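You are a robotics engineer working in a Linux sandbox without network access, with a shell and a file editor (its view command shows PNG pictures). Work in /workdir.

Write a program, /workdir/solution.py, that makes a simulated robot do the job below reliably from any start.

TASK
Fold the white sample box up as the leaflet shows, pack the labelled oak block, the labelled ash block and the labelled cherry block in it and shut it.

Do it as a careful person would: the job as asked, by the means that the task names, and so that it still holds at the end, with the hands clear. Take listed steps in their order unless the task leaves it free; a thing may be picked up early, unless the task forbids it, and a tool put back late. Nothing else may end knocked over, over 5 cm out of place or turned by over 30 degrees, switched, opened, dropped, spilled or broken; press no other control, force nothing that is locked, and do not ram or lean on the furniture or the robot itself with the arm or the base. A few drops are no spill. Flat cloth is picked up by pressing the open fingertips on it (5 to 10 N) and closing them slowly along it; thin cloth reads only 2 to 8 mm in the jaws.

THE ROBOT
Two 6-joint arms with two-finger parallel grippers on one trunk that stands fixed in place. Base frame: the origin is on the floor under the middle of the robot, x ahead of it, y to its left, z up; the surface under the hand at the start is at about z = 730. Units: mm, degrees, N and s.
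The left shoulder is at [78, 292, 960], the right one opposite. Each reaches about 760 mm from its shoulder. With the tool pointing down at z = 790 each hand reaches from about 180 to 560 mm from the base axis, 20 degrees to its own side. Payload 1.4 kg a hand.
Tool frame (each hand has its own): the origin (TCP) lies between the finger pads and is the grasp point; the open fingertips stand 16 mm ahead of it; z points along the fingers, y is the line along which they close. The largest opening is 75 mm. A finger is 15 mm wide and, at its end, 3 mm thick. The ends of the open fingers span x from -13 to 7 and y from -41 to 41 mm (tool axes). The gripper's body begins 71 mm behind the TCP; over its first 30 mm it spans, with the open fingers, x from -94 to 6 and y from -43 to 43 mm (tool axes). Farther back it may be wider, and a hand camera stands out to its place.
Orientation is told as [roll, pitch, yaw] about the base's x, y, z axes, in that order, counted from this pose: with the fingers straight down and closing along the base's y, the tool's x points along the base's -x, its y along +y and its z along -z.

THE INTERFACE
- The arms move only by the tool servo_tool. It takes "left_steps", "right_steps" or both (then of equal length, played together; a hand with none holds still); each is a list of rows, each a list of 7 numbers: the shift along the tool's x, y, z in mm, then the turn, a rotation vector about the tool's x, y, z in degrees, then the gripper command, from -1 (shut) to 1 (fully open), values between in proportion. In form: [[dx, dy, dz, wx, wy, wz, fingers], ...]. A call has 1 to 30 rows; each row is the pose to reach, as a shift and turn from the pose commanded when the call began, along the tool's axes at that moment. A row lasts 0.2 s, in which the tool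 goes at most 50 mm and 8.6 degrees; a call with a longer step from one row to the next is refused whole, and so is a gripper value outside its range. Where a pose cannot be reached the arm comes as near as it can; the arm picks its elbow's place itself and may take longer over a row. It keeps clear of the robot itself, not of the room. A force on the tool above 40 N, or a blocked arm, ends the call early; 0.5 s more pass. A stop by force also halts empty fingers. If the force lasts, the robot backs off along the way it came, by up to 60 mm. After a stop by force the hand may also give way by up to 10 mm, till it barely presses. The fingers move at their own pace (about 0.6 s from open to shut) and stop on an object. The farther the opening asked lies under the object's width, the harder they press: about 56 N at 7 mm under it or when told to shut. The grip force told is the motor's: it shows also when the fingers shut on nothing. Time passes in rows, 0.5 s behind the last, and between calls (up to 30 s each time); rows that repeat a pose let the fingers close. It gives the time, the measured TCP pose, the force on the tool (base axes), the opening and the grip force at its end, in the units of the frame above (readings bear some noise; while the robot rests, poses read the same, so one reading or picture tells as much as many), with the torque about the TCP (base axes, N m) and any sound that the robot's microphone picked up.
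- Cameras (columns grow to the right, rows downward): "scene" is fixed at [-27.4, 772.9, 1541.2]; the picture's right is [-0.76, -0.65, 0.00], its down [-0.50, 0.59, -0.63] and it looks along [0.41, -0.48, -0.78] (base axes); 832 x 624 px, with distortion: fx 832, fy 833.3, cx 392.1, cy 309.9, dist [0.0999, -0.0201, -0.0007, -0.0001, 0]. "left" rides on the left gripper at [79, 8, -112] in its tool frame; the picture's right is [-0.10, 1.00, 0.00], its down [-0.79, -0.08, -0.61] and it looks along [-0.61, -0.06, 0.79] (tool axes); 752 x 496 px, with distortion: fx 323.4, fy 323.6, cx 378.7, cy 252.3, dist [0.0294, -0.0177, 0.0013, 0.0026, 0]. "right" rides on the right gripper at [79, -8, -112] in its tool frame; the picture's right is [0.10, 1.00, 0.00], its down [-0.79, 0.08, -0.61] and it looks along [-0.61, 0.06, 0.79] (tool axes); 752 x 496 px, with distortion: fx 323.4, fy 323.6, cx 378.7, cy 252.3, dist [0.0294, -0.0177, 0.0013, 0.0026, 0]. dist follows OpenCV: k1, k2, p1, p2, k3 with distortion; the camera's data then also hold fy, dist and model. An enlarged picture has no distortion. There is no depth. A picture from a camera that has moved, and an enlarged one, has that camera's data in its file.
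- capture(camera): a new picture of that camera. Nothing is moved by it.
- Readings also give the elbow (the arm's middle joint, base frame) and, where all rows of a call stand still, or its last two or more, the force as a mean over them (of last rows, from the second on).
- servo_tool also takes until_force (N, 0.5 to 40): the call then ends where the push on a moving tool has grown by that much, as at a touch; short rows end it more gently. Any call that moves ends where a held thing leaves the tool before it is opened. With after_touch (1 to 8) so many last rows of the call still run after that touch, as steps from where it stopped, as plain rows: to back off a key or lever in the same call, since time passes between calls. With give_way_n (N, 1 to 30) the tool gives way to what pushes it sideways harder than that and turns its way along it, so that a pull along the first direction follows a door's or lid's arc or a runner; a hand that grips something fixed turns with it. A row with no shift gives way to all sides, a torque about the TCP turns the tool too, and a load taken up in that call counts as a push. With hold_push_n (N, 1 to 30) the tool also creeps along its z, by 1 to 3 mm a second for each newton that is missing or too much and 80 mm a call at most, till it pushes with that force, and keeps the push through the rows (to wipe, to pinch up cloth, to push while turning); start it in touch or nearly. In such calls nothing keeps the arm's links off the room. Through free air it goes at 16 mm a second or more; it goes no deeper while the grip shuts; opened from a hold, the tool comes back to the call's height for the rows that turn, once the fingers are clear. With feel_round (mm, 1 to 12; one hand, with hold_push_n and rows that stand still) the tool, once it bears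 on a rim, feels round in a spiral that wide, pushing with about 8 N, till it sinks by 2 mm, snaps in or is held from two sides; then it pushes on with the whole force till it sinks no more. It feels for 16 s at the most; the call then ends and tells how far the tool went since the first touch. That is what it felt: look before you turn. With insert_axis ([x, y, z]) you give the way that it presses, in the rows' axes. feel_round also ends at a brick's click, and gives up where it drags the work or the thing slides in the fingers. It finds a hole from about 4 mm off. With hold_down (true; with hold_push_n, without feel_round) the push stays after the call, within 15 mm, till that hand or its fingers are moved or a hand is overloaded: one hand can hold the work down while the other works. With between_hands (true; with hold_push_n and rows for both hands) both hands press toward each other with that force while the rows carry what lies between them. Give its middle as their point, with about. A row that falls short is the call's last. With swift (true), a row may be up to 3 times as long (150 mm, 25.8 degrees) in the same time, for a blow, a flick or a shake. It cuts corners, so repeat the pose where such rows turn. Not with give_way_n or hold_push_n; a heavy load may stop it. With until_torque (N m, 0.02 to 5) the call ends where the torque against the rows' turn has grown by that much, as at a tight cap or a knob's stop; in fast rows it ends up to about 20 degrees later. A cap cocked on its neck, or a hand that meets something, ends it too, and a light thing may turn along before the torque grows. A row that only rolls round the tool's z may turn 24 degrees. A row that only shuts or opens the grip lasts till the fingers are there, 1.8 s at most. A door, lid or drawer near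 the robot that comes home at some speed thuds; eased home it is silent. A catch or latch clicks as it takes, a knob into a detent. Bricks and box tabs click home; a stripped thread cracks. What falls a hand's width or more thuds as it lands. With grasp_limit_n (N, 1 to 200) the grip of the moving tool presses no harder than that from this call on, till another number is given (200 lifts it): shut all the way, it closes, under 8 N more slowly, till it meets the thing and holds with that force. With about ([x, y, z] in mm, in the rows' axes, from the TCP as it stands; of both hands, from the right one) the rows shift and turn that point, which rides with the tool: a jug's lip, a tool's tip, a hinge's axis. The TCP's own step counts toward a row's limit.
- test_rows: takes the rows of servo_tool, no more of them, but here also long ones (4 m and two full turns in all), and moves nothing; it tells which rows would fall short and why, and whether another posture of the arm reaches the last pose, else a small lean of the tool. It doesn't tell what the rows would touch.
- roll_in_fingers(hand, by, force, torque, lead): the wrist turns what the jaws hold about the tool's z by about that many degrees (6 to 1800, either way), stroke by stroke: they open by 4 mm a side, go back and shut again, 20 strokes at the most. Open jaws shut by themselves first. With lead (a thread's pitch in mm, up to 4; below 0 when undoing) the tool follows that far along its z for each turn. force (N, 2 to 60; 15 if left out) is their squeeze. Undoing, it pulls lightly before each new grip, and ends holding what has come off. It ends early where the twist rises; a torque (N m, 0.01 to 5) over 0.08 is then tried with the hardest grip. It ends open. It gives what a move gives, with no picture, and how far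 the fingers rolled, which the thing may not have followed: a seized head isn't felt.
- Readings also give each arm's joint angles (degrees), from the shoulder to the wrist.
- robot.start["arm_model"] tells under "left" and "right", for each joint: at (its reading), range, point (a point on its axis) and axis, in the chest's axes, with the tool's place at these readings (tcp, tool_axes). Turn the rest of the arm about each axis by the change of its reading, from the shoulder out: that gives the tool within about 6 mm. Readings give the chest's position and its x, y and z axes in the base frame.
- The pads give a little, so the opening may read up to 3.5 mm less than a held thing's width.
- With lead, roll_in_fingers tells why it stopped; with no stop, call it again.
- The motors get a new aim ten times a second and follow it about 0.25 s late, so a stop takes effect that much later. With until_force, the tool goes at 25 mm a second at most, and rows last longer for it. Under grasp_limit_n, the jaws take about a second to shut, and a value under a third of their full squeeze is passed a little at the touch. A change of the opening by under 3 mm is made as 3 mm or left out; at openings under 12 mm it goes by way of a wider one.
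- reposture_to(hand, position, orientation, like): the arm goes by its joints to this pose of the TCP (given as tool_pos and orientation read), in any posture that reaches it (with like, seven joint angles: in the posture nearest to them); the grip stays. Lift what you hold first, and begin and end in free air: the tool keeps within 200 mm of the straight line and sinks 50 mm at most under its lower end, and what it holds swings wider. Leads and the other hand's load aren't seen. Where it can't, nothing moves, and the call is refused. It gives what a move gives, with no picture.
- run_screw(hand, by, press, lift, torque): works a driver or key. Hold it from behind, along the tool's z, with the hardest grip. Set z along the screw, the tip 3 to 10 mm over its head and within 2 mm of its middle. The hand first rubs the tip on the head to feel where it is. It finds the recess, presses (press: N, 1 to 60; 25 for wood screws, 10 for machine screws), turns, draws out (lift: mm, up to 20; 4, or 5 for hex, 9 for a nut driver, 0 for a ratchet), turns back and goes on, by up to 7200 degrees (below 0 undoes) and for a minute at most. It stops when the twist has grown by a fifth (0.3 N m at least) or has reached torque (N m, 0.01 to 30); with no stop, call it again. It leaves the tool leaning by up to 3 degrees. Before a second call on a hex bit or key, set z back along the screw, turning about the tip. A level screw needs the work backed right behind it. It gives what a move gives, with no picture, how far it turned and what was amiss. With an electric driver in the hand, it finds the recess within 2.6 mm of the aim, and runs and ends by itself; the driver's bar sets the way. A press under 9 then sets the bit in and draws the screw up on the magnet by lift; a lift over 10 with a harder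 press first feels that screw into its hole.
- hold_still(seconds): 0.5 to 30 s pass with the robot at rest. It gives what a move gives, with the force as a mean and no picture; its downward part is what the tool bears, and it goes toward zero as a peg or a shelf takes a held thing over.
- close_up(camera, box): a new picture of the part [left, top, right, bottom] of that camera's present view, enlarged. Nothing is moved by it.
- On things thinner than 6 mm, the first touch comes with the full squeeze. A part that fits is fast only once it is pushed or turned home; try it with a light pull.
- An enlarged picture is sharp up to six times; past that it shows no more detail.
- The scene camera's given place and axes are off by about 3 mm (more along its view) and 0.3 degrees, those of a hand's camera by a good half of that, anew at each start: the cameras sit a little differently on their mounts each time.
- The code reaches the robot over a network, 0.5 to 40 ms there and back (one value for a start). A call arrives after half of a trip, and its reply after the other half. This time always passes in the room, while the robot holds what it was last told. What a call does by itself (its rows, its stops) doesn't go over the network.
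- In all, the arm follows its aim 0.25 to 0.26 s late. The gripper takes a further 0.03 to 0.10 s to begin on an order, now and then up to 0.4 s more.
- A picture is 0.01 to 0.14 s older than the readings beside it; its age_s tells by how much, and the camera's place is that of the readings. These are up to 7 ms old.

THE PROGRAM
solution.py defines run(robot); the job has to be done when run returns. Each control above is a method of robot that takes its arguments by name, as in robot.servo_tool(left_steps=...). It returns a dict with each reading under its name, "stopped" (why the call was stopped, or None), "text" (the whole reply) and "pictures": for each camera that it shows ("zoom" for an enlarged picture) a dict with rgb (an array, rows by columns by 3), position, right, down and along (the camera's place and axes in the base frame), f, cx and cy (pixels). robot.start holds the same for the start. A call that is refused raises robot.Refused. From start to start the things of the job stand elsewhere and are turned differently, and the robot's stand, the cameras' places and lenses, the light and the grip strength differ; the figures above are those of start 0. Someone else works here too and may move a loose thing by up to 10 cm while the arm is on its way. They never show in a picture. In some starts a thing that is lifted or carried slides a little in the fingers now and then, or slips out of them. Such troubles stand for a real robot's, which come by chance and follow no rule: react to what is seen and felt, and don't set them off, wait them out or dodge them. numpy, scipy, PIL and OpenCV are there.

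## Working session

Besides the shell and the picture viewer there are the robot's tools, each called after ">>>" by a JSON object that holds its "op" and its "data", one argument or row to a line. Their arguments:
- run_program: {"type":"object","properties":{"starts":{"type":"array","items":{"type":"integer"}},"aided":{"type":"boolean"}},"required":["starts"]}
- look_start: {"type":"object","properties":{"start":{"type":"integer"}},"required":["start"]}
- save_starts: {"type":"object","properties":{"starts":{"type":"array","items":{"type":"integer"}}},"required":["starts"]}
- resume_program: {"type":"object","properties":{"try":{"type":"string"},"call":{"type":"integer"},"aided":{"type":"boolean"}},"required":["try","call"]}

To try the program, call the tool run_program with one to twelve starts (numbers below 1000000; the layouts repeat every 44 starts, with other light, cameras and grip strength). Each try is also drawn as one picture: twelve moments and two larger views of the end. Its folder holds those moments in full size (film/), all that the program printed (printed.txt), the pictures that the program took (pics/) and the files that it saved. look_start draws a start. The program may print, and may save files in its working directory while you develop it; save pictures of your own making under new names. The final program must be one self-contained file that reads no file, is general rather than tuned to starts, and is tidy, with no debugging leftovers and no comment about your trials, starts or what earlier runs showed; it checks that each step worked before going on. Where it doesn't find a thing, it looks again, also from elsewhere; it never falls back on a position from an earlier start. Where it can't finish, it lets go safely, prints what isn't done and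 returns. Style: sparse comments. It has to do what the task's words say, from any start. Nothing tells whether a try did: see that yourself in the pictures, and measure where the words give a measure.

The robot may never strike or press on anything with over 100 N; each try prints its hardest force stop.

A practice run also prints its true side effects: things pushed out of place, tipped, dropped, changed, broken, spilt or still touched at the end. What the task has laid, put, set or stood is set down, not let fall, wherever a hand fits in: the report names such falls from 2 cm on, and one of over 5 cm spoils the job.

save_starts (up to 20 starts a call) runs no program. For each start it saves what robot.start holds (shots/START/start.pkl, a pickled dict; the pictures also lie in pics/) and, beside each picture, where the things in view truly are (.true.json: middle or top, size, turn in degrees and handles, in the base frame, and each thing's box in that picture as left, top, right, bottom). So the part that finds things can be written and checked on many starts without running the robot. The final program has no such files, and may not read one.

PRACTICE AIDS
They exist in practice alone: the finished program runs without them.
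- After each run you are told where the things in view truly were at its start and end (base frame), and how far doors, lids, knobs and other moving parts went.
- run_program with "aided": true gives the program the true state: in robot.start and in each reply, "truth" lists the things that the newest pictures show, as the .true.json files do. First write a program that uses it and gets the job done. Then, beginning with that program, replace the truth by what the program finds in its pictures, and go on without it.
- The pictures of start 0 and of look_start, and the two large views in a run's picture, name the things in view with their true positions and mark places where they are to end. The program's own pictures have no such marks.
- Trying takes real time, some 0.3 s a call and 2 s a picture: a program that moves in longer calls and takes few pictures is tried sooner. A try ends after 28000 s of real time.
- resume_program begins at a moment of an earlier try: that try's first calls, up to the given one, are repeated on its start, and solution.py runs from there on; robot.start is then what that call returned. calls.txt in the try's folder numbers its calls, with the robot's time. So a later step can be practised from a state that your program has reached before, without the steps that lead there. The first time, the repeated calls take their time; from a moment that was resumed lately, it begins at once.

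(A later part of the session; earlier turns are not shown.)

```bash
cd /workdir; grep -v '#D$' src/fold.py
```

```text
# ---------------------------------------------------------------- folding

# name: the crease's middle, the way out, the flap's width, and how far along the crease a hand may work
FLAPS = {'side+': ((96.5, 0), (1, 0), 47.0, 60), 'side-': ((-96.5, 0), (-1, 0), 47.0, 60),
         'wing+': ((92.2, 230), (1, 0), 39.5, 30), 'wing-': ((-92.2, 230), (-1, 0), 39.5, 30),
         'tuck': ((0, 297.2), (0, 1), 39.1, 50),
         'front': ((0, -86.5), (0, -1), 99.5, 15), 'inner': ((0, -141.4), (0, -1), 44.6, 15)}


class Flap(Work):
    """Jaws across a crease whose flap lies on the table, the outer pad on the flap."""

    def __init__(self, cell, arm, name, shift, flip, lean, tilt):
        super().__init__(cell, arm, shift, flip, lean, tilt)
        crease, out, self.length, _ = FLAPS[name]
        self.name, self.out, self.lean, self.tilt = name, vec(*out, 0), lean, tilt
        self.axis = np.cross(UP, self.out)
        self.crease = vec(*crease, 0) + shift * self.axis
        self.R = leaning(np.degrees(np.arctan2(out[1], out[0])) + 90 * flip, lean)
        self.outer = np.sign(self.out @ self.R[:, 1])
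        self.cost = abs(lean) / 3 + abs(shift) / 25

    @classmethod
    def ways(cls, cell, name, leans=(0,), tilts=(0,), span=None):
        span = span or FLAPS[name][3]
        return [cls(cell, arm, name, shift, flip, lean, tilt) for arm in cell.arms.values()
                for shift in np.linspace(-span, span, 5 if span > 30 else 3) for flip in (1, -1) for lean in leans for tilt in tilts]

    def aim(self, reach, height, tilt, width, push=0.0, lift=0.0, finger=1):
        """The outer (or inner) fingertip `reach` beyond the crease, the tool leaning outward by `tilt`."""
        at = sole(self.lean) + vec(0, finger * self.outer * width / 2, 0)
        pose = placed(self.crease + self.out * reach + UP * height, rv(self.axis * tilt) @ self.R, at)
        return Aim(pose, UP * lift - self.out * push, at, width)

    def tip(self, finger=1):
        p = self.where(sole(self.lean) + vec(0, finger * self.outer * self.arm.read('opening') / 2, 0)) - self.crease
        return p @ self.out, p[2]

    def off_line(self, spots):
        return np.abs((spots - self.crease) @ self.axis)


class Pinch(Flap):
    """Squeezes the flap's edge against the inner finger's foothold and tips it up, so that it stays ajar."""
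    PRESS, WIDTH, WIDEST, SHARE = 19.5, 66.0, 75.0, 0.85

    def __init__(self, *manner):
        super().__init__(*manner)
        self.ajar, self.level, self.wide = max(0, self.cell.angles[self.name]), 0.0, self.WIDTH + 8
        self.inset = min(self.WIDTH - self.length * cos(self.ajar), 42)

    def straddle(self, inset, tilt, width, press=0.0, share=1.0, opening=None):
        """The inner finger stands `inset` behind the crease and bears that share of the press."""
        aim = self.aim(-inset, CARD, -tilt, width, finger=-1)
        at = aim.at * (1, 2 * share - 1, 1)
        return pressing(aim._replace(at=at, opening=width if opening is None else opening), press)

    def flat(self, width, press, opening=None):
        return self.straddle(self.inset, self.level - np.degrees(CARD / width), width, press, self.SHARE, opening)

    def land(self):
        """Sets one fingertip on the card and the other on the table, and feels how level the jaws are."""
        self.touch(self.straddle(self.inset, -np.degrees(CARD / self.wide), self.wide, share=0.5), 12)
        self.level = np.degrees((self.tip()[1] - self.tip(-1)[1] + CARD) / self.wide)
        self.go(self.flat(self.wide, self.PRESS))

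    def outline(self):
        return [lifted(self.straddle(self.inset, 0, self.wide), 45), self.straddle(self.inset, -3, self.wide, self.PRESS),
                self.straddle(self.inset, self.tilt + 1, self.WIDTH - 5, self.PRESS)]

    def firmest(self):
        """The hardest press that the arm has room for here."""
        for press in np.arange(26, self.PRESS, -1.5):
            aims = stacked([self.straddle(self.inset, tilt, self.WIDTH, press) for tilt in (-3, self.tilt)])
            margin, led, lead = loaded(self.cell, self.arm, moved(self.frame(), aims))
            if min(*margin, *(110 - lead), *(between(led, bulk(self.cell.other(self.arm))) - 8)) > 0:
                return press
        return self.PRESS

    def run(self):
        L, ajar, press = self.length, self.ajar, self.firmest()
        # Too light a grip loses the edge, too hard a one pulls the inner finger off its foothold.
        grip = ((12.5, 16, 10) if ajar < 6.5 else (7, 10, 5))[self.cell.failures.total() % 3]
        self.land()
        self.go(self.flat(self.WIDTH, press, 0), hold=9, grasp_limit_n=grip)
        if self.arm.read('opening') > self.WIDEST:
            self.inset -= self.arm.read('opening') - self.WIDEST + 2
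            self.go(self.flat(self.WIDEST - 2, 7, self.WIDEST - 3), hold=4)
            self.go(self.flat(self.WIDEST - 2, press, self.WIDEST - 3))
        held, foot, aims, tilt = self.arm.read('opening'), -self.tip(-1)[0], [], 0.0
        for angle in np.arange(ajar + 3, 90, 3):
            reach = held + L * (cos(angle) - cos(ajar)) + 1.5 * (sin(angle) - sin(ajar))
            height = L * sin(angle) - 1.5
            tilt = np.degrees(np.arctan2(height, reach) - np.arcsin(min(1, (L * sin(ajar) + 1.5) / np.hypot(reach, height))))
            aim = self.straddle(foot, self.level + tilt, reach * cos(tilt) + height * sin(tilt), press,
                                min(1, self.SHARE + (angle - ajar) / 20), 0)
            # A crease sets only with time, and the edge may slip off before the end.
            aims += [aim._replace(force=aim.force - 3 * self.out * min(1, (tilt + 3) / 15))] * (2 if angle > 17 else 1)
            if tilt > self.tilt:
                break
        if held > L - 4:
            self.go(*aims, hold=12)
            self.go(self.straddle(foot + 1, tilt, min(75, self.arm.read('opening') + 10), 8),
                    self.straddle(foot + 1, tilt / 2, self.wide - 2, 5))
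        clear = self.straddle(foot + 1, 0, self.wide)
        self.go(pressing(clear, 3), lifted(clear, 6), lifted(self.straddle(foot - 8, 0, self.wide), 55))


class FrontPinch(Pinch):
    """The inner finger has to stand on the narrow wall top, or two creases share the bend and both spring back."""
    WIDTH, WIDEST = 54.0, 49.0


class Nip(Pinch):
    """Shuts the jaws on a flap that is ajar: its edge stays on the outer pad while the hand rises with it."""
    PRESS, OVER, SLANT = 12.0, 110.0, 4.0

    def holding(self, angle, width, press=1.0):
        L, tilt = self.length, min(self.SLANT, 90 - angle)
        edge = vec(L * cos(angle) + 1.5 * sin(angle), 1.5 + L * sin(angle) - 1.5 * cos(angle))
        aim = self.aim(*(edge - L * sin(self.ajar) * vec(sin(tilt), cos(tilt))), tilt - self.level, width or CARD)
        return pressing(aim._replace(at=aim.at * (1, 0, 1), opening=width), press)

    def outline(self):
        return super().outline()[:2] + [self.holding(self.OVER, 0)]

    def run(self):
        reach, angles = self.length * cos(self.ajar), np.arange(self.ajar, 90 - self.SLANT)
        widths = (self.length * sin(self.ajar) * cos(angles + self.SLANT) + CARD) / sin(angles + self.SLANT)
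        self.land()
        self.go(self.flat(self.WIDTH, self.PRESS, self.WIDTH - 1), hold=2, grasp_limit_n=200)
        aims = [self.holding(self.ajar, width, 9) for width in np.linspace(61, reach, int((61 - reach) / 4) + 2)]
        for width in np.linspace(reach, 13, max(2, int((reach - 13) / 3.2) + 1))[1:]:
            angle = np.interp(-width, -widths, angles)
            aims += [self.holding(angle, width, np.interp(angle, (15, 40), (6, 2.5)))] * 2
        self.go(*aims, hold=1)
        self.go(*[self.holding(a, 0) for a in np.linspace(min(angle + 12, 90), 90, 6)], grasp_limit_n=50)
        self.go(*[self.holding(a, 0) for a in np.linspace(90, self.OVER, 4)], hold=17)
        loose = self.holding(85, 0, 0)._replace(opening=50.0)
        self.go(self.holding(85, 0, 0))
        self.go(loose, loose, lifted(loose, 45), grasp_limit_n=200)


class Hook(Flap):
    """Lays a flap that stands half upright almost flat on its panel, so that it springs back upright."""
    MOMENT, OVER = 200.0, 172.0  # N mm that a crease takes; degrees

    def behind(self, angle, moment=0.0):
        r = self.length - 16
        return self.aim(r * cos(angle) + 1.5 * sin(angle), 1.5 + r * sin(angle) - 1.5 * cos(angle), 5, 30,
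                        moment / r * sin(angle), moment / r * cos(angle))

    def strain(self, spots):
        return self.off_line(spots) / 25

    def edge(self, gap):
        angle = self.cell.angles[self.name]
        return self.aim(self.length * cos(angle) + 18 * sin(self.tilt) + gap, self.length * sin(angle) - 18, self.tilt, 60)

    def outline(self):
        return [lifted(self.edge(12), 45), self.edge(12), self.behind(90, 200), self.behind(160, 300)]

    def run(self):
        ajar, over = self.cell.angles[self.name], self.OVER
        self.stand(self.edge(12), 0)
        self.go(self.edge(0), *[self.behind(angle, self.MOMENT * np.clip((angle - ajar) / (ajar + 15), 0, 1))
                                for angle in np.linspace(max(70, ajar + 10), over - 15, 6)], self.behind(over, 1.4 * self.MOMENT))
        self.cell.wait(5)
        self.go(*[self.behind(a, m) for a, m in zip(np.linspace(over, 80, 5)[1:], self.MOMENT * vec(0.5, 0.2, 0, 0))],
                self.aim(16, self.length - 16, 5, 46), self.aim(16, 75, 5, 46), step=15)


class Tilt(Wall):
    """Bends a side that stands half upright inward, as far as its ears allow."""
    OVER = 144.0

    def outline(self):
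        return super().outline() + [self.aim(118), self.aim(self.OVER)]

    def run(self):
        self.take()
        self.go(*[pressing(self.aim(angle), 2) for angle in np.linspace(90, self.OVER, 10)[1:]], hold=2)
        self.cell.wait(5)
        self.go(*map(self.aim, np.linspace(self.OVER, 96, 7)[1:]))
        self.leave()


def chain(front, top, inner, back=0.0):
    """Reach and height of the front wall's top and of a point `back` from the inner wall's edge, and that wall's slope."""
    slopes = np.cumsum((front, top, inner))
    points = np.cumsum(vec(48.2, 6.7, 44.6 - back)[:, None] * np.c_[cos(slopes), sin(slopes)], 0) + (0, 1.5)
    return points[0], points[2] + 1.5 * vec(sin(slopes[2]), -cos(slopes[2])), slopes[2]


class Front(Flap):
    """Jaws on the faces of the inner wall, with the front wall following."""

    def grasped(self, front, top, depth, opening=0.0, load=0.0):
        _, tip, slope = chain(front, top, 0, depth)
        return self.aim(*tip, 90 - slope, max(opening, 3), load * sin(front), load * cos(front))._replace(opening=opening)

    def strain(self, spots):
        return self.off_line(spots) / 25

    def rest(self):
        return vec(*(max(0, self.cell.angles[name]) for name in family('front')))

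    def clasp(self):
        self.arm.grip(0.0, hold=2, grasp_limit_n=50)
        if self.arm.read('opening') < 1.2:
            raise Trouble('the front wall is not in the jaws')

    def release(self, aim, way):
        loose = aim._replace(opening=34.0)
        self.go(aim, loose, loose, loose._replace(pose=backed(loose.pose, way)), grasp_limit_n=200)


class Raise(Front):
    """Hooks the front wall up by its far edge, grasps that, and stands the wall up."""
    DEPTH = 9.0
    # The three creases' angles, the push and the jaws' opening while the edge rides on the outer pad.
    WAY = (0, 3, 8, 6, 30), (1, 6, 11, 6, 30), (5, 9, 16, 5.5, 30), (12, 12, 21, 4.5, 22), (22, 14, 25, 3.7, 14)

    def riding(self, front, top, inner, push=0.0, width=30.0, gap=0.0):
        _, edge, slope = chain(front, top, inner)
        tip = edge - np.clip(chain(*self.rest())[1][1], 6, 15) * vec(sin(self.tilt), cos(self.tilt))
        lift = np.clip(min(200, 12 * slope) - push * edge[1], 0, 200) / edge[0] * (push > 0)
        return self.aim(tip[0] + gap, max(tip[1], 0), self.tilt, width, push, lift)

    def outline(self):
        start = self.riding(*self.rest(), gap=11)
        return [lifted(start, 40), start, self.riding(22, 14, 26, 4), self.grasped(48, 28, self.DEPTH, 34),
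                self.grasped(82, 14, self.DEPTH, 0, 3)]

    def run(self):
        rest = self.rest()
        start = self.riding(*rest, gap=11)
        press = 3.0 * (apply(start.pose, start.at)[2] < 2)
        (self.touch if press else self.stand)(start, 2 * press)
        self.go(pressing(self.riding(*rest), press, -2 * self.out), pressing(self.riding(*rest), press, -5.5 * self.out), step=4)
        way = [(np.maximum(rest, step[:3]), *step[3:]) for step in self.WAY if sum(step[:3]) > rest.sum() - 8]
        self.go(*[self.riding(*state, push, width) for state, push, width in way or [(rest, 3.7, 14)]], step=8)
        self.clasp()
        self.go(self.grasped(48, 28, self.DEPTH, 0, 3), step=8, hold=2)
        self.follow(*[self.grasped(*state, self.DEPTH, 0, 2.5) for state in np.linspace((57, 24), (82, 14), 4)])
        self.cell.wait(3)
        self.release(self.grasped(52, 18, self.DEPTH), 40)


class Crease(Front):
    """Grasps the inner wall as deep as the wall top, and bends both over there."""
    DEPTH, RADIUS = 52.5, 47.0

    def astride(self, back=0.0):
        front, top, inner = self.rest()
        end, edge, _ = chain(front, top, inner)
        slope = np.clip(front + 0.6 * (top + inner), 62, 92)
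        along, across = vec(cos(slope), sin(slope)), vec(sin(slope), -cos(slope))
        span = (edge - end) @ across
        return self.aim(*(end + across * span / 2 + along * (back - 1)), 90 - slope, min(abs(span) + 28, 70), finger=0)

    def outline(self):
        return [self.astride(72), self.astride(), self.grasped(84, 6, self.DEPTH, 14, 4.5),
                pressing(self.grasped(28, 74, self.DEPTH), 4)]

    def radius(self):
        """How far the fingertips are from the front wall's foot."""
        return np.linalg.norm(np.subtract(self.tip(0), (0, 1.5)))

    def run(self):
        self.go(self.astride(62), ease=True)
        self.arm.settle()
        self.go(self.astride(), step=10, ease=True)
        self.arm.settle()
        self.clasp()
        if self.radius() > self.RADIUS + 3.5:
            deeper = self.astride(self.RADIUS - self.radius())._replace(opening=20.0)
            self.arm.grip(20.0, hold=1)
            self.go(deeper, step=2, hold=1)
            self.clasp()
        front, top, inner = self.rest()
        states = np.linspace((front, np.clip(0.6 * (top + inner), 62 - front, 92 - front)), (84, 6), 6)
        self.follow(*[self.grasped(*state, self.DEPTH, 0, load) for state, load in zip(states[1:], (1.5, 3, 4, 4, 4))])
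        self.cell.wait(2)
        # A light grip lets the fingertips give way where they reach beyond the crease.
        self.go(self.grasped(70, 16, self.DEPTH + 2), hold=3, grasp_limit_n=17)
        self.go(*[pressing(self.grasped(*state, self.DEPTH + 4), press) for *state, press in np.linspace((60, 28, 2), (28, 74, 4), 8)],
                hold=14)
        self.release(self.grasped(44, 42, self.DEPTH + 4), 70)


class Roll(Flap):
    """The inner fingertip stands the front up and takes the inner wall over and down; then the jaws squeeze it home."""
    MOMENT, SNUG = 220.0, 9.0

    def behind(self, front, bend, off=0.0, load=1.0):
        top = min(0.75 * bend, 50)
        end, edge, slope = chain(front, top, bend - top)
        slope = max(slope, 95)
        tip = edge - np.interp(slope, (100, 150), (24, 20)) * vec(cos(slope), sin(slope)) + (2 * max(sin(slope), 0) + off, 0)
        push, lift = load * self.MOMENT * tip[::-1] / (tip @ tip)
        width = max(14, end[0] - tip[0] + np.interp(slope, (105, 140), (0, 24)))
        return self.aim(*tip, self.tilt, width, push, lift, finger=-1)

    def wiping(self, height, extra=0.0, push=1.2):
        """From the inner fingertip's height on down; the outer finger keeps it from slipping off the inner wall."""
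        width = np.interp(height, (20, 30, 40, 50, 56, 62), (18, 23, 28, 34, 44, 52))
        return self.aim(max(1.5 - width, -30), max(height - 8, 12), np.interp(height, (28, 50), (0, self.tilt)), width,
                        np.interp(height, (20, 35), (0, push)), -np.interp(height, (20, 35, 58, 66), (6, 9, 6, 3)) - extra, finger=-1)

    def strain(self, spots):
        return self.off_line(spots) / 12

    def rest(self):
        return self.cell.angles['front'], bend_of(self.cell.angles, 'inner')

    def squeeze(self, width, press=0.0, opening=None, tilt=0.0, height=14.0):
        return pressing(self.aim(1.5, height, tilt, width), press)._replace(opening=width if opening is None else opening)

    def outline(self):
        start = self.behind(*self.rest(), 14, 0)
        return [lifted(start, 50), start, self.behind(70, 60), self.wiping(58), self.wiping(35, 4), self.squeeze(10, 9)]

    def perform(self, hold, ridge):
        super().perform(hold)
        seated = 7 < self.arm.read('opening') < 11 and self.seat(ridge)
        self.go(self.squeeze(10, 0, 24 if seated else 75), hold=2)
        retreat(self.cell, self.arm, 70)

    def roll(self, front, bend):
        self.go(self.behind(front, bend, 14, 0), step=15, ease=True)
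        self.arm.settle()
        self.go(self.behind(front, bend, 0, 0), step=8, grasp_limit_n=200)
        self.follow(*[self.behind(front, bend, 0, load)
                      for front, bend, load in np.linspace((front + 6, bend + 10, 0.3), (87, min(bend + 30, 120), 1), 6)])
        extra, push = 0.0, 1.2
        for _ in range(18):
            height = self.tip(-1)[1]
            if height < 19:
                break
            self.go(self.wiping(height, extra, push), step=4)
            if self.tip(-1)[1] < height - 3:
                extra /= 2
            elif extra < 7.5 - 3 * min(push, 0):
                extra += 3
            else:
                # Pressed hard on the sides, the front wall levers its ears in under the inner wall.
                self.go(self.wiping(height + 8, -3, -1.5), step=4, hold=2)
                extra, push = 3.0, max(push - 1.4, -1.0)

    def run(self):
        self.roll(*self.rest())
        self.clamp()

    def clamp(self):
        """The tabs wedge on the base unless the hand eases upward as it squeezes."""
        for tilt in (0, 0, -3, 3, -3, 0, -6, 4, -6, 0):
            self.go(self.squeeze(10, -2, 0, tilt), hold=6, grasp_limit_n=200)
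            if self.tip(-1)[1] > 26:
                self.go(self.squeeze(10, 2, 0), hold=6, grasp_limit_n=9)
                for press in (10, 14, 17, 20):
                    if self.tip(-1)[1] > 20:
                        self.go(self.squeeze(10, press, 0), hold=4, step=2)
            elif self.arm.read('opening') < 11:
                break
        self.go(self.squeeze(10, 0, 0), grasp_limit_n=200)

    def latched(self):
        return self.cell.heard.count('click') > 1

    def seat(self, ridge):
        """The other hand presses on the wall top, while the jaws hold the tabs over their slots and stroke them down."""
        cell, presser = self.cell, Work(self.cell, self.cell.other(self.arm))
        cell.angles.update(LATCHED)
        presser.arm.opening = ridge.opening
        travel(cell, presser.arm, cell.box @ lifted(ridge, 28).pose)
        presser.sight()
        for width in self.SNUG + vec(0, -0.4, 0.4, -0.8):
            self.go(self.squeeze(width), hold=4)
            presser.stand(ridge, -ridge.force[2])
            if not self.latched():
                self.go(self.squeeze(width, 8, height=8), hold=10, step=2)
            self.go(self.squeeze(14), hold=10, step=2)
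            presser.step_off(ridge, 8)
            if self.latched():
                break
            self.clamp()
        retreat(cell, presser.arm, 50)
        return self.latched()


class Reroll(Roll):
    """For an inner wall that has stuck half way home."""

    def outline(self):
        return [lifted(self.astride(), 55), self.astride(), self.squeeze(40, 6), self.squeeze(10, 9)]

    def astride(self):
        return self.aim(14, 14, 0, 66)

    def roll(self, front, bend):
        self.go(self.astride(), step=15, ease=True)
        self.go(self.squeeze(40), self.squeeze(24, 4), self.squeeze(18, 2), step=4, grasp_limit_n=200)


def on_ridge():
    """Shut jaws whose ends lie across the wall top."""
    aims = [Aim(placed((u, -82.5, 52), rv((0, tilt, 0)) @ leaning(heading, lean)), NONE, TIP, 0.0)
            for u in (-72, -50, 50, 72) for heading in (-115, -90, -65, 65, 90, 115)
            for lean in (-10, 0, 10) for tilt in range(-45, 46, 15)]
    return Holds(aims, 28.0, slice(-1, None), card_points(LATCHED, ['back']), 116.0)


# name: how far the ear is turned, and where it should come to rest. The front wall is to find its ears in its way,
# or it pushes them under the inner wall; the back wall is to find them out of its way.
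EARS = {'back ear+': (165.0, 85), 'front ear+': (132.0, 60), 'back ear-': (165.0, 85), 'front ear-': (132.0, 60)}


class Ear(Work):
    """Grasps an ear from above and turns it round the end of its side wall."""

    def __init__(self, cell, arm, name, flip, lean):
        super().__init__(cell, arm, flip, lean)
        # Where the fingers' broad side faces the crease, it comes up against the side wall.
        over = EARS[name][0]
        self.radius, self.over = (40.0, over) if flip > 0 else (47.0, min(over, 162.0 + lean))
        self.name, self.cost = name, abs(lean) / 3 + (over - self.over) ** 2 / 7
        self.signs = np.sign(PANELS[name][3][0] + (0,))
        self.R = leaning(90 * flip * self.signs[1], lean)

    @classmethod
    def ways(cls, cell, name):
        return [cls(cell, arm, name, flip, lean) for arm in cell.arms.values() for flip in (1, -1) for lean in (0, -12, 12, 24)]

    def aim(self, angle, opening):
        grasp = placed(self.signs * (96.5, 83.2 + self.radius, 0) + 25 * UP, self.R)
        turn = about(self.signs * (96.5, 83.2, 0), UP * angle * self.signs[0] * self.signs[1])
        return Aim(turn @ grasp, NONE, TIP, opening)

    def astride(self, height):
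        splay = 40 * cos(self.cell.angles[PANELS[self.name][0]])
        return moved(T(p=(self.signs[0] * splay, 0, height)), self.aim(self.cell.angles[self.name], 46))

    def strain(self, spots):
        return 400 / np.linalg.norm(spots - self.signs * (96.5, 83.2, 0), axis=1)

    def outline(self):
        start = self.cell.angles[self.name]
        return [self.astride(45), self.astride(0)] + [self.aim(max(a, start), 3) for a in (55, 110, self.over)]

    def run(self):
        start, rest = self.cell.angles[self.name], 0.56 * self.over
        self.go(self.astride(32), ease=True)
        self.arm.settle()
        self.go(self.astride(0), step=12, ease=True)
        self.go(self.aim(start, 18))
        self.arm.grip(0.0, grasp_limit_n=35)
        if self.arm.read('opening') < 1.2:
            raise Trouble('the ear is not in the jaws')
        self.go(*[self.aim(a, 0.0) for a in np.linspace(start, self.over, 12)[1:]], hold=22, turn=8)
        self.go(*[self.aim(a, 0.0) for a in np.linspace(self.over, rest, 5)[1:]], turn=8)
        self.go(self.aim(rest, 24), self.aim(rest, 24), lifted(self.aim(rest, 24), 50), step=15)


BASE_SPOTS = [(u, v) for u in (-25, 0, 25) for v in (-45, 0, 45)]
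BACK_SPOTS = [(u, v) for u in (-25, 0, 25) for v in (25, 50, 65)]
FRONT_SPOTS, LID_SPOTS = [(-60, -165), (0, -165), (60, -165)], [(-40, 170), (40, 170)]
LATCHED = {'front': 90.0, 'top': 88.0, 'inner': 92.0, 'front ear+': 90.0, 'front ear-': 90.0, 'side+': 90.0, 'side-': 90.0}


def bend(cell, name, stroke, goal, least):
    """Works at a crease till it rests at the goal, or till some strokes have gained nothing."""
    cell.failures.clear()
    while cell.angles[name] < goal and cell.failures.total() < (14 if cell.angles[name] < least else 2):
        before = cell.angles[name]
        stroke(cell, name)
        if cell.angles[name] < before + 1.5:
            cell.failures[cell.chosen] += 1
    if cell.angles[name] < least:
        raise Trouble('a flap keeps springing back')


def curling(cell, name):
    """A flap has to be well ajar before it can be nipped."""
    height = FLAPS[name][2] * sin(cell.angles[name])
    pinches = Pinch.ways(cell, name, tilts=(32, 19)) if height < 16 else []
    nips = Nip.ways(cell, name) if height > 6 else []
    for work in pinches:
        work.cost += (32 - work.tilt) / 2.6 + 3 * max(0, height - 7.5)
    for work in nips:
        work.cost += 5 * max(0, 9.5 - height)
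    return Job(cell, pinches + nips, family(name))


def curl(cell, name):
    perform(cell, curling(cell, name), [name])


def side_stroke(cell, name):
    if cell.angles[name] < 48:
        curl(cell, name)
    else:
        perform(cell, Job(cell, Tilt.ways(cell, name, range(-45, 46, 15)), family(name)), family(name))


def ear_stroke(cell, name):
    moving, sweep = [name, PANELS[name][0]], [{name: a} for a in (0, 60, 100, 150)]
    spots = BASE_SPOTS + LID_SPOTS + ([] if cell.locked else FRONT_SPOTS)
    perform(cell, Job(cell, Ear.ways(cell, name), moving, sweep, standing_on(spots, 12.0)), moving, 6.0)


def tuck_stroke(cell, name):
    if cell.angles[name] < 44:
        curl(cell, name)
    else:
        perform(cell, Job(cell, Hook.ways(cell, name, (0, -10, 10), (22, 8)), [name], [{name: a} for a in (60, 100, 150)],
                          standing_on(BASE_SPOTS, 18.0)), [name])


def fold_sides(cell):
    for name in sorted(('side+', 'side-'), key=lambda name: -curling(cell, name).rate(cell.box).score):
        bend(cell, name, side_stroke, 76, 68)


def fold_ears(cell):
    for name, (_, goal) in EARS.items():
        bend(cell, name, ear_stroke, goal, goal - 12)


def square_sides(cell):
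    for name in ('side+', 'side-'):
        if cell.angles[name] < 78:
            perform(cell, gripping(cell, name), [name], 6.0)


def stand_front(cell):
    """Raises the front wall till it stays ajar, and creases its top."""
    def raising():
        return Job(cell, Raise.ways(cell, 'front', leans, (14,)), moving, [{'front': 35, 'top': 16, 'inner': 30}], holds)
    moving, leans, holds = family('front'), (0, -10, 10), standing_on(BACK_SPOTS, 14.0)
    for count in range(10):
        if cell.angles['front'] > 24:
            creasing = Job(cell, Crease.ways(cell, 'front', leans), moving, [{'front': 80, 'top': 6, 'inner': 10}], holds)
            if perform(cell, creasing, ['front', 'inner']) and cell.angles['front'] > 18:
                return
        else:
            if sum(cell.angles[name] for name in moving) < 10 + 4 * min(count, 4):
                perform(cell, Both(Job(cell, FrontPinch.ways(cell, 'inner', tilts=(33,)), moving), raising()), ['inner'], 8.0)
            perform(cell, raising(), ['front', 'inner'])
            if cell.angles['front'] > 24:
                continue
        cell.failures[cell.chosen] += 1
    raise Trouble('the front wall keeps springing back')


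def raise_front(cell):
    cell.failures.clear()
    stand_front(cell)


def roll_front(cell):
    cell.failures.clear()
    cell.heard = ''
    for again in range(6):
        stuck = cell.angles['front'] > 75
        if stuck:
            cell.angles.update(top=50.0, inner=110.0)
        else:
            if again:
                stand_front(cell)
            square_sides(cell)
        works = (Reroll if stuck else Roll).ways(cell, 'front', (0, -10, 10, -20, 20), (12,), 40)
        perform(cell, Job(cell, works, family('front') + ['front ear+', 'front ear-'], [{'front': 85, 'top': 30, 'inner': 60}],
                          standing_on(BACK_SPOTS, 16.0), on_ridge()), ['front', 'inner'])
        if abs(cell.angles['front'] - 90) < 7 and cell.heard.count('click') > 1:
            cell.angles.update(LATCHED)
            cell.locked.update(LATCHED)
            return
        cell.failures[cell.chosen] += 1
    raise Trouble('the tabs stay out of their slots')


def fold_lid_flaps(cell):
    """The wings are left splayed: they hold the lid shut by bearing on the side walls."""
    for name in ('wing+', 'wing-'):
        bend(cell, name, curl, 48, 40)
    bend(cell, 'tuck', tuck_stroke, 95, 86)
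    if min(cell.angles['back ear+'], cell.angles['back ear-']) < 82:
        fold_ears(cell)
```

```bash
cd /workdir; grep -n "TILT" src/*.py | cut -c1-200; grep -v '#D$' src/lid.py; awk 'length>130 {print FILENAME": "FNR": "$0}' solution.py
```

```text
src/lid.py:114:    WIDTH, TILT = 74.0, 22.0
src/lid.py:120:    def behind(self, slope, off=34.0, squeeze=0.0, push=1.3, gap=0.0, tilt=TILT):
src/lid.py:154:        cell, poke, first, tilt = self.cell, self.poke, self.first_slope(), self.TILT

# ---------------------------------------------------------------- the lid

TUCKED = {'wing+': 88.0, 'wing-': 88.0, 'back ear+': 90.0, 'back ear-': 90.0}
# The lid's slopes at which the wings are folded in, are inside the walls, and the tuck comes to the front wall.
FOLDING, INSIDE, ENTERING = 116, 154, 164


def lid_angles(slope):
    back = min(90.0, max(0.6 * slope, slope - 13))
    return {'back': back, 'lid': slope - back}


def lid_frame(slope):
    """From axes on the lid's outer face (u, away from its hinge, inward) to box axes."""
    return panel_frames(lid_angles(slope))['lid'] @ T(p=(0, 134.7, 0))


def lid_slope(cell):
    return cell.angles['back'] + cell.angles['lid']


def front_holds(cell, slope, during=slice(None)):
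    grasps = [Aim(placed((u, -83.2, 42), leaning(heading, lean), NONE), NONE, NONE, 28.0)
              for u in (-55, -25, 0, 25, 55) for heading in (0, 180) for lean in (-24, -12, 0, 15, 30, 45)]
    return Holds(grasps, 5.0, during, card_points({**cell.angles, **lid_angles(slope)}, family('back') + ['side+', 'side-']))


class LidWork(Work):
    """While the lid goes up, the other hand grasps the front wall, or the box would tip."""

    def perform(self, hold):
        cell = self.cell
        self.holder, self.hold = Work(cell, cell.other(self.arm)), hold
        bring_both(cell, self.arm, moved(cell.box, self.outline()[0]), moved(cell.box, lifted(hold, 45)))
        glance(cell, self.holder.arm)
        self.holder.go(lifted(hold, 25), lifted(hold, 0), step=15, ease=True)
        self.holder.arm.grip(0.0, grasp_limit_n=40)
        self.holder.go(pressing(hold, 5)._replace(opening=0.0), hold=2)
        if not 5 < self.holder.arm.read('opening') < 15:
            raise Trouble('the front wall is not in the jaws')
        self.sight()
        self.run()

    def free_front(self):
        self.holder.go(lifted(self.hold, 0)._replace(opening=0.0))
        self.holder.go(lifted(self.hold, 0), hold=1)
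        self.holder.go(lifted(self.hold, 32), moved(T(p=vec(0, -90, 0)), lifted(self.hold, 40)))


class Lift(LidWork):
    """Takes the lid up by a wing, which turns between the pads, till it stays ajar."""

    def __init__(self, cell, arm, side, splay):
        super().__init__(cell, arm, side, splay)
        self.side, self.splay, self.cost = side, splay, abs(20 - splay) / 5

    def grasped(self, slope, opening=0.0):
        lid = lid_frame(slope)
        wing = lid @ T(rv((0, self.side * self.splay, 0)), (self.side * 92.2, 95, 1.5))
        R = wing[:3, :3] @ rv((-0.75 * slope - 6, 0, 0)) @ leaning(-90, 0)
        return Aim(placed(apply(wing, (0, 0, 30)), R, NONE), NONE, NONE, opening)

    def outline(self):
        start, end = self.grasped(max(0, lid_slope(self.cell)), 68), self.grasped(45, 40)
        return [start._replace(pose=backed(start.pose, 45)), start, end, self.grasped(90), end._replace(pose=backed(end.pose, 30))]

    def run(self):
        start = max(0, lid_slope(self.cell))
        self.arm.settle()
        self.go(self.grasped(start, 68), step=12, ease=True)
        self.arm.grip(0.0, hold=1, grasp_limit_n=30)
        self.arm.grip(0.0, hold=3, grasp_limit_n=14)
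        if self.arm.read('opening') < 1.2:
            raise Trouble('the wing is not in the jaws')
        self.go(*map(self.grasped, np.linspace(start, 90, 19)[1:]), hold=12)
        loose = self.grasped(45, 40)
        self.go(*map(self.grasped, (78, 66, 55, 45)), loose, loose)
        retreat(self.cell, self.arm, 60)
        self.free_front()


class Poke(Work):
    """Lays the straight sides of both fingers on the other wing, one at its crease, and folds it in."""
    WIDTH = 22.0

    def __init__(self, cell, arm, side, lean):
        super().__init__(cell, arm, side, lean)
        self.side, self.lean = side, lean

    def beside(self, slope, off=0.0, squeeze=0.0):
        lid = lid_frame(slope)
        R = rv(lid[:3, 1] * self.side * -16) @ rv((self.lean * (slope / 150) ** 2, 0, 0)) @ leaning(90 - 90 * self.side, 0)
        at = vec(7, np.sign(R[:, 1] @ lid[:3, 2]) * self.WIDTH / 2, 16)
        tip = apply(lid, (self.side * (85.5 + off), 98, 29))
        return Aim(placed(tip, R, at), vec(-self.side * squeeze, 0, 0), at, self.WIDTH)

    def outline(self):
        return [self.beside(FOLDING, 45), self.beside(150, 25), self.beside(FOLDING, 0, 8), self.beside(150, 0, 8)]


def tuck_props():
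    """Shut jaws that keep the tuck bent in, for the lid at ENTERING."""
    turns = [(90 + swing, lean) for swing in (-30, 0, 30) for lean in (40, 55)]
    turns += [(swing - 90, lean) for swing in (-30, 0, 30) for lean in (-25, -40)]
    aims = [Aim(placed(apply(lid_frame(ENTERING), (u, 158, 16)), leaning(*turn)), NONE, TIP, 0.0) for u in (15, 45) for turn in turns]
    return Holds(aims, 1.0, slice(-1, None), card_points(LATCHED, ['front', 'side+', 'side-']))


class Push(LidWork):
    """The inner fingertip pushes the lid over from behind; the outer pad is there to fold a wing in."""
    WIDTH, TILT = 74.0, 22.0

    def __init__(self, cell, arm, side, lean):
        super().__init__(cell, arm, side, lean)
        self.side, self.lean, self.poke = side, lean, None

    def behind(self, slope, off=34.0, squeeze=0.0, push=1.3, gap=0.0, tilt=TILT):
        lid = lid_frame(slope)
        along, inward = lid[:3, 1], lid[:3, 2]
        lean = np.interp(slope, (40, 110), (-24, self.lean))
        R = rv(along * self.side * np.interp(slope, (68, FOLDING), (0, -tilt))) @ rv((lean, 0, 0)) @ leaning(90, 0)
        at = vec(7, -self.side * np.sign(R[0, 1]) * self.WIDTH / 2, 16)
        corner = apply(lid, (self.side * (14 + off), 163.5, 0))
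        depth = np.interp(slope, (20, FOLDING), (40, 52))
        tip = corner + depth * (R[:, 2] if slope < 90 + lean else -along) + vec(0, gap, 0)
        return Aim(placed(tip, R, at), push * inward - vec(self.side * squeeze, 0, 0), at, self.WIDTH)

    def atop(self, slope, push):
        """With the outer finger clear above the side wall."""
        return self.behind(slope, 12, 0, push, tilt=-6)

    def first_slope(self):
        return float(np.clip(lid_slope(self.cell) - 10, 18, 100))

    def outline(self):
        first = self.first_slope()
        start = self.behind(first, gap=22, push=0)
        return [lifted(start, 60), start, *(self.behind(max(first, slope)) for slope in (60, 95, FOLDING)),
                self.behind(FOLDING, 0, 8, 0), self.behind(150, 0, 8, 0), self.atop(INSIDE, 1), self.atop(180, 5)]

    def perform(self, hold, prop):
        super().perform(hold)
        self.press_home(INSIDE, prop)

    def together(self, *steps):
        """Both hands go through (slope, this hand's distance, the other's distance, squeeze, tilt) in step."""
        self.arm.send([{**self.row(self.behind(slope, own, squeeze, tilt=tilt)), **self.poke.row(self.poke.beside(slope, other, squeeze))}
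                       for slope, own, other, squeeze, tilt in steps])

    def run(self):
        cell, poke, first, tilt = self.cell, self.poke, self.first_slope(), self.TILT
        self.go(self.behind(first, gap=22, push=0), step=12)
        self.go(*[self.behind(slope, push=min(1.3, slope / 40)) for slope in np.arange(FOLDING, first, -4.8)[::-1]], step=25)
        self.free_front()
        cell.angles.update(lid_angles(FOLDING))
        poke.arm.opening = poke.WIDTH
        travel(cell, poke.arm, cell.box @ poke.outline()[0].pose)
        poke.arm.settle()
        poke.go(poke.beside(FOLDING, 30), step=8)
        self.together(*[(FOLDING, max(0, 34 - 5 * i), max(0, 30 - 4.4 * i), np.clip(1.3 * (i - 2), 0, 8), tilt) for i in range(1, 13)])
        self.together(*[(slope, 0, 0, 8, tilt) for slope in range(FOLDING + 2, INSIDE + 1, 2)])
        self.together(*[(INSIDE, off, off, squeeze, tilt) for off, squeeze in ((0, 6), (2, 4), (5, 2), (9, 0))],
                      *[(INSIDE, 12, off, 0, turn) for off, turn in np.linspace((14, tilt - 3), (26, -6), 7)])
        poke.go(moved(T(p=vec(0, -90, 30)), poke.beside(INSIDE, 45)))

    def lag(self, aim):
        return self.where(aim.at)[2] - apply(aim.pose, aim.at)[2]

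    def press_home(self, start, prop):
        """The other hand guides the tuck past the front wall."""
        def propping(slope, gap):
            return moved(T(p=(0, -gap, 0)) @ lid_frame(slope) @ inv(lid_frame(ENTERING)), prop._replace(force=NONE))
        cell, guide = self.cell, Work(self.cell, self.cell.other(self.arm))
        cell.angles.update(TUCKED, **lid_angles(start))
        cell.locked.update(TUCKED)
        guide.arm.opening = prop.opening
        travel(cell, guide.arm, guide.frame() @ propping(start, 32).pose)
        guide.arm.settle()
        guide.go(propping(start, 10), propping(start, 0), step=4, hold=1)
        self.arm.send([{**self.row(self.atop(slope, 4)), **guide.row(propping(slope, 0))}
                       for slope in np.linspace(start, max(start, 171), 14)])
        guide.go(propping(171, 30), step=10)
        for slope, push in ((174, 6), (177, 8), (180, 10), (181, 13)):
            aim = self.atop(slope, push)
            self.go(aim, step=3, hold=3)
            if self.lag(aim) > 11:
                break
        cell.wait(4)
        self.go(*[lifted(self.atop(slope, 0), height) for height in (4, 20, 70)], step=5)
        cell.angles.update(lid_angles(179))


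class Press(Push):
    """For a lid that has stuck with its wings inside."""

    def outline(self):
        return [lifted(self.atop(min(lid_slope(self.cell), 172), 0), 40), self.atop(180, 8)]

    def perform(self, prop):
        start = min(lid_slope(self.cell), 172)
        self.come()
        self.stand(self.atop(start, 0), 0)
        self.press_home(start, prop)


class Shutting:
    """One hand pushes the lid over and folds the near wing in, the other folds the far wing in."""

    def __init__(self, cell):
        left, right = cell.arms.values()
        self.cell, self.pokes = cell, [Poke(cell, right, 1, lean) for lean in (30, 45, 58, 70)]
        self.pushes = Job(cell, [Push(cell, left, -1, lean) for lean in (-36, -24, -12, 0)], family('back'), [],
                          front_holds(cell, FOLDING, slice(5)), tuck_props())
        self.outlines = [stacked(poke.outline()) for poke in self.pokes]

    def rate(self, box):
        options = []
        pokes = [(poke, *loaded(self.cell, poke.arm, moved(box, outline))) for poke, outline in zip(self.pokes, self.outlines)]
        for score, push, _, ahead in self.pushes.rate_works(box):
            for poke, margin, led, _ in pokes:
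                clear = min(margin.min(), *(between(ahead[[i - 2]], led[[i]])[0] for i in (-2, -1)))
                options.append((min(score, capped(clear)), push, poke))
        score, push, poke = max(options, key=lambda option: option[0])
        push.poke = poke
        choice = Choice(score, push, ()) if score < -10 else self.pushes.rate(box, only=push)
        return choice._replace(score=min(score, choice.score))


def lifting(cell):
    lifts = [Lift(cell, cell.arms['left'], side, splay) for side in (1, -1) for splay in (8, 16, 24)]
    return Job(cell, lifts, family('back'), [lid_angles(slope) for slope in (45, 90)], front_holds(cell, 90))


def blocks_in_sight(cell):
    return scout(cell, cell.arms['right'], cell.box[:3, 3] + 20 * UP, radius=90)


def shut(cell):
    left, moving = cell.arms['left'], family('back')
    cell.failures.clear()
    for _ in range(8):
        if lid_slope(cell) < 20:
            perform(cell, lifting(cell), ['back', 'lid'], 3.0)
        elif lid_slope(cell) < 145:
            perform(cell, Shutting(cell), ['back', 'lid'], 2.0)
        else:
            presses = [Press(cell, left, side, lean) for side in (-1, 1) for lean in (-36, -24, -12, 0)]
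            perform(cell, Job(cell, presses, moving, [], tuck_props()), ['back', 'lid'], -99.0)
        if lid_slope(cell) > 177:
            cell.wait(8)
            check(cell, 'back', 'lid')
        if lid_slope(cell) > 177 and not blocks_in_sight(cell):
            return
        if 'wing+' in cell.locked and not 145 < lid_slope(cell) < 177:
            cell.locked -= set(TUCKED)
            check(cell, *moving)
        cell.failures[cell.chosen] += 1
    raise Trouble('the lid stays ajar')
solution.py: 600:         poses = np.array([T(p=way * share) @ about(apply(here, TIP), across * lean * share) @ here for share in np.linspace(0, 1, 9)])
solution.py: 686:         hits = np.nan_to_num(eyes[:, None, :2] + share[..., None] * rays[..., :2] + (160.5, 200.5)).clip(0, (319, 559)).astype(int)
solution.py: 764:         return pixels, step[..., ::-1] * (1, -1) / length[..., None], self.f[0] / np.maximum(depth, 25), seen * np.minimum(length * 1.4, 1)
solution.py: 791:         shift = steps[i, k] + (steps[:, 1] - steps[:, 0]) * np.clip((after - before) / (2 * (2 * top - before - after) + 1e-9), -1, 1)
solution.py: 1205:     cell.box = search(views, lambda eye: box_edges(flat_pose(400, 170, 0), cell.angles, eye), flat_pose(400, 170, 0), 220, 60, 12)[0]
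solution.py: 1212:     cell.obstacles['leaflet'] = leaflet_block(T(p=(-25, 0, 0)) @ frame, 240) if score > 20 else leaflet_block(flat_pose(530, 0, 0), 900)
solution.py: 1484:         if min(fits(cell, blend(cell.box, box, share), points) for share in (0.33, 0.67)) < min(6, fits(cell, cell.box, points) - 3):
solution.py: 1673:                 for shift in np.linspace(-span, span, 5 if span > 30 else 3) for flip in (1, -1) for lean in leans for tilt in tilts]
solution.py: 1933:         self.go(*[pressing(self.grasped(*state, self.DEPTH + 4), press) for *state, press in np.linspace((60, 28, 2), (28, 74, 4), 8)],
solution.py: 1955:                         np.interp(height, (20, 35), (0, push)), -np.interp(height, (20, 35, 58, 66), (6, 9, 6, 3)) - extra, finger=-1)
solution.py: 2267:     return [flat_pose(*(start[:2, 3] + (end[:2, 3] - start[:2, 3]) * share), yaw_of(start) + turn * share, max(height, TABLE + 84))
solution.py: 2511:         return [start._replace(pose=backed(start.pose, 45)), start, end, self.grasped(90), end._replace(pose=backed(end.pose, 30))]
solution.py: 2551:     aims = [Aim(placed(apply(lid_frame(ENTERING), (u, 158, 16)), leaning(*turn)), NONE, TIP, 0.0) for u in (15, 45) for turn in turns]
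solution.py: 2593:         self.arm.send([{**self.row(self.behind(slope, own, squeeze, tilt=tilt)), **self.poke.row(self.poke.beside(slope, other, squeeze))}
solution.py: 2606:         self.together(*[(FOLDING, max(0, 34 - 5 * i), max(0, 30 - 4.4 * i), np.clip(1.3 * (i - 2), 0, 8), tilt) for i in range(1, 13)])
```

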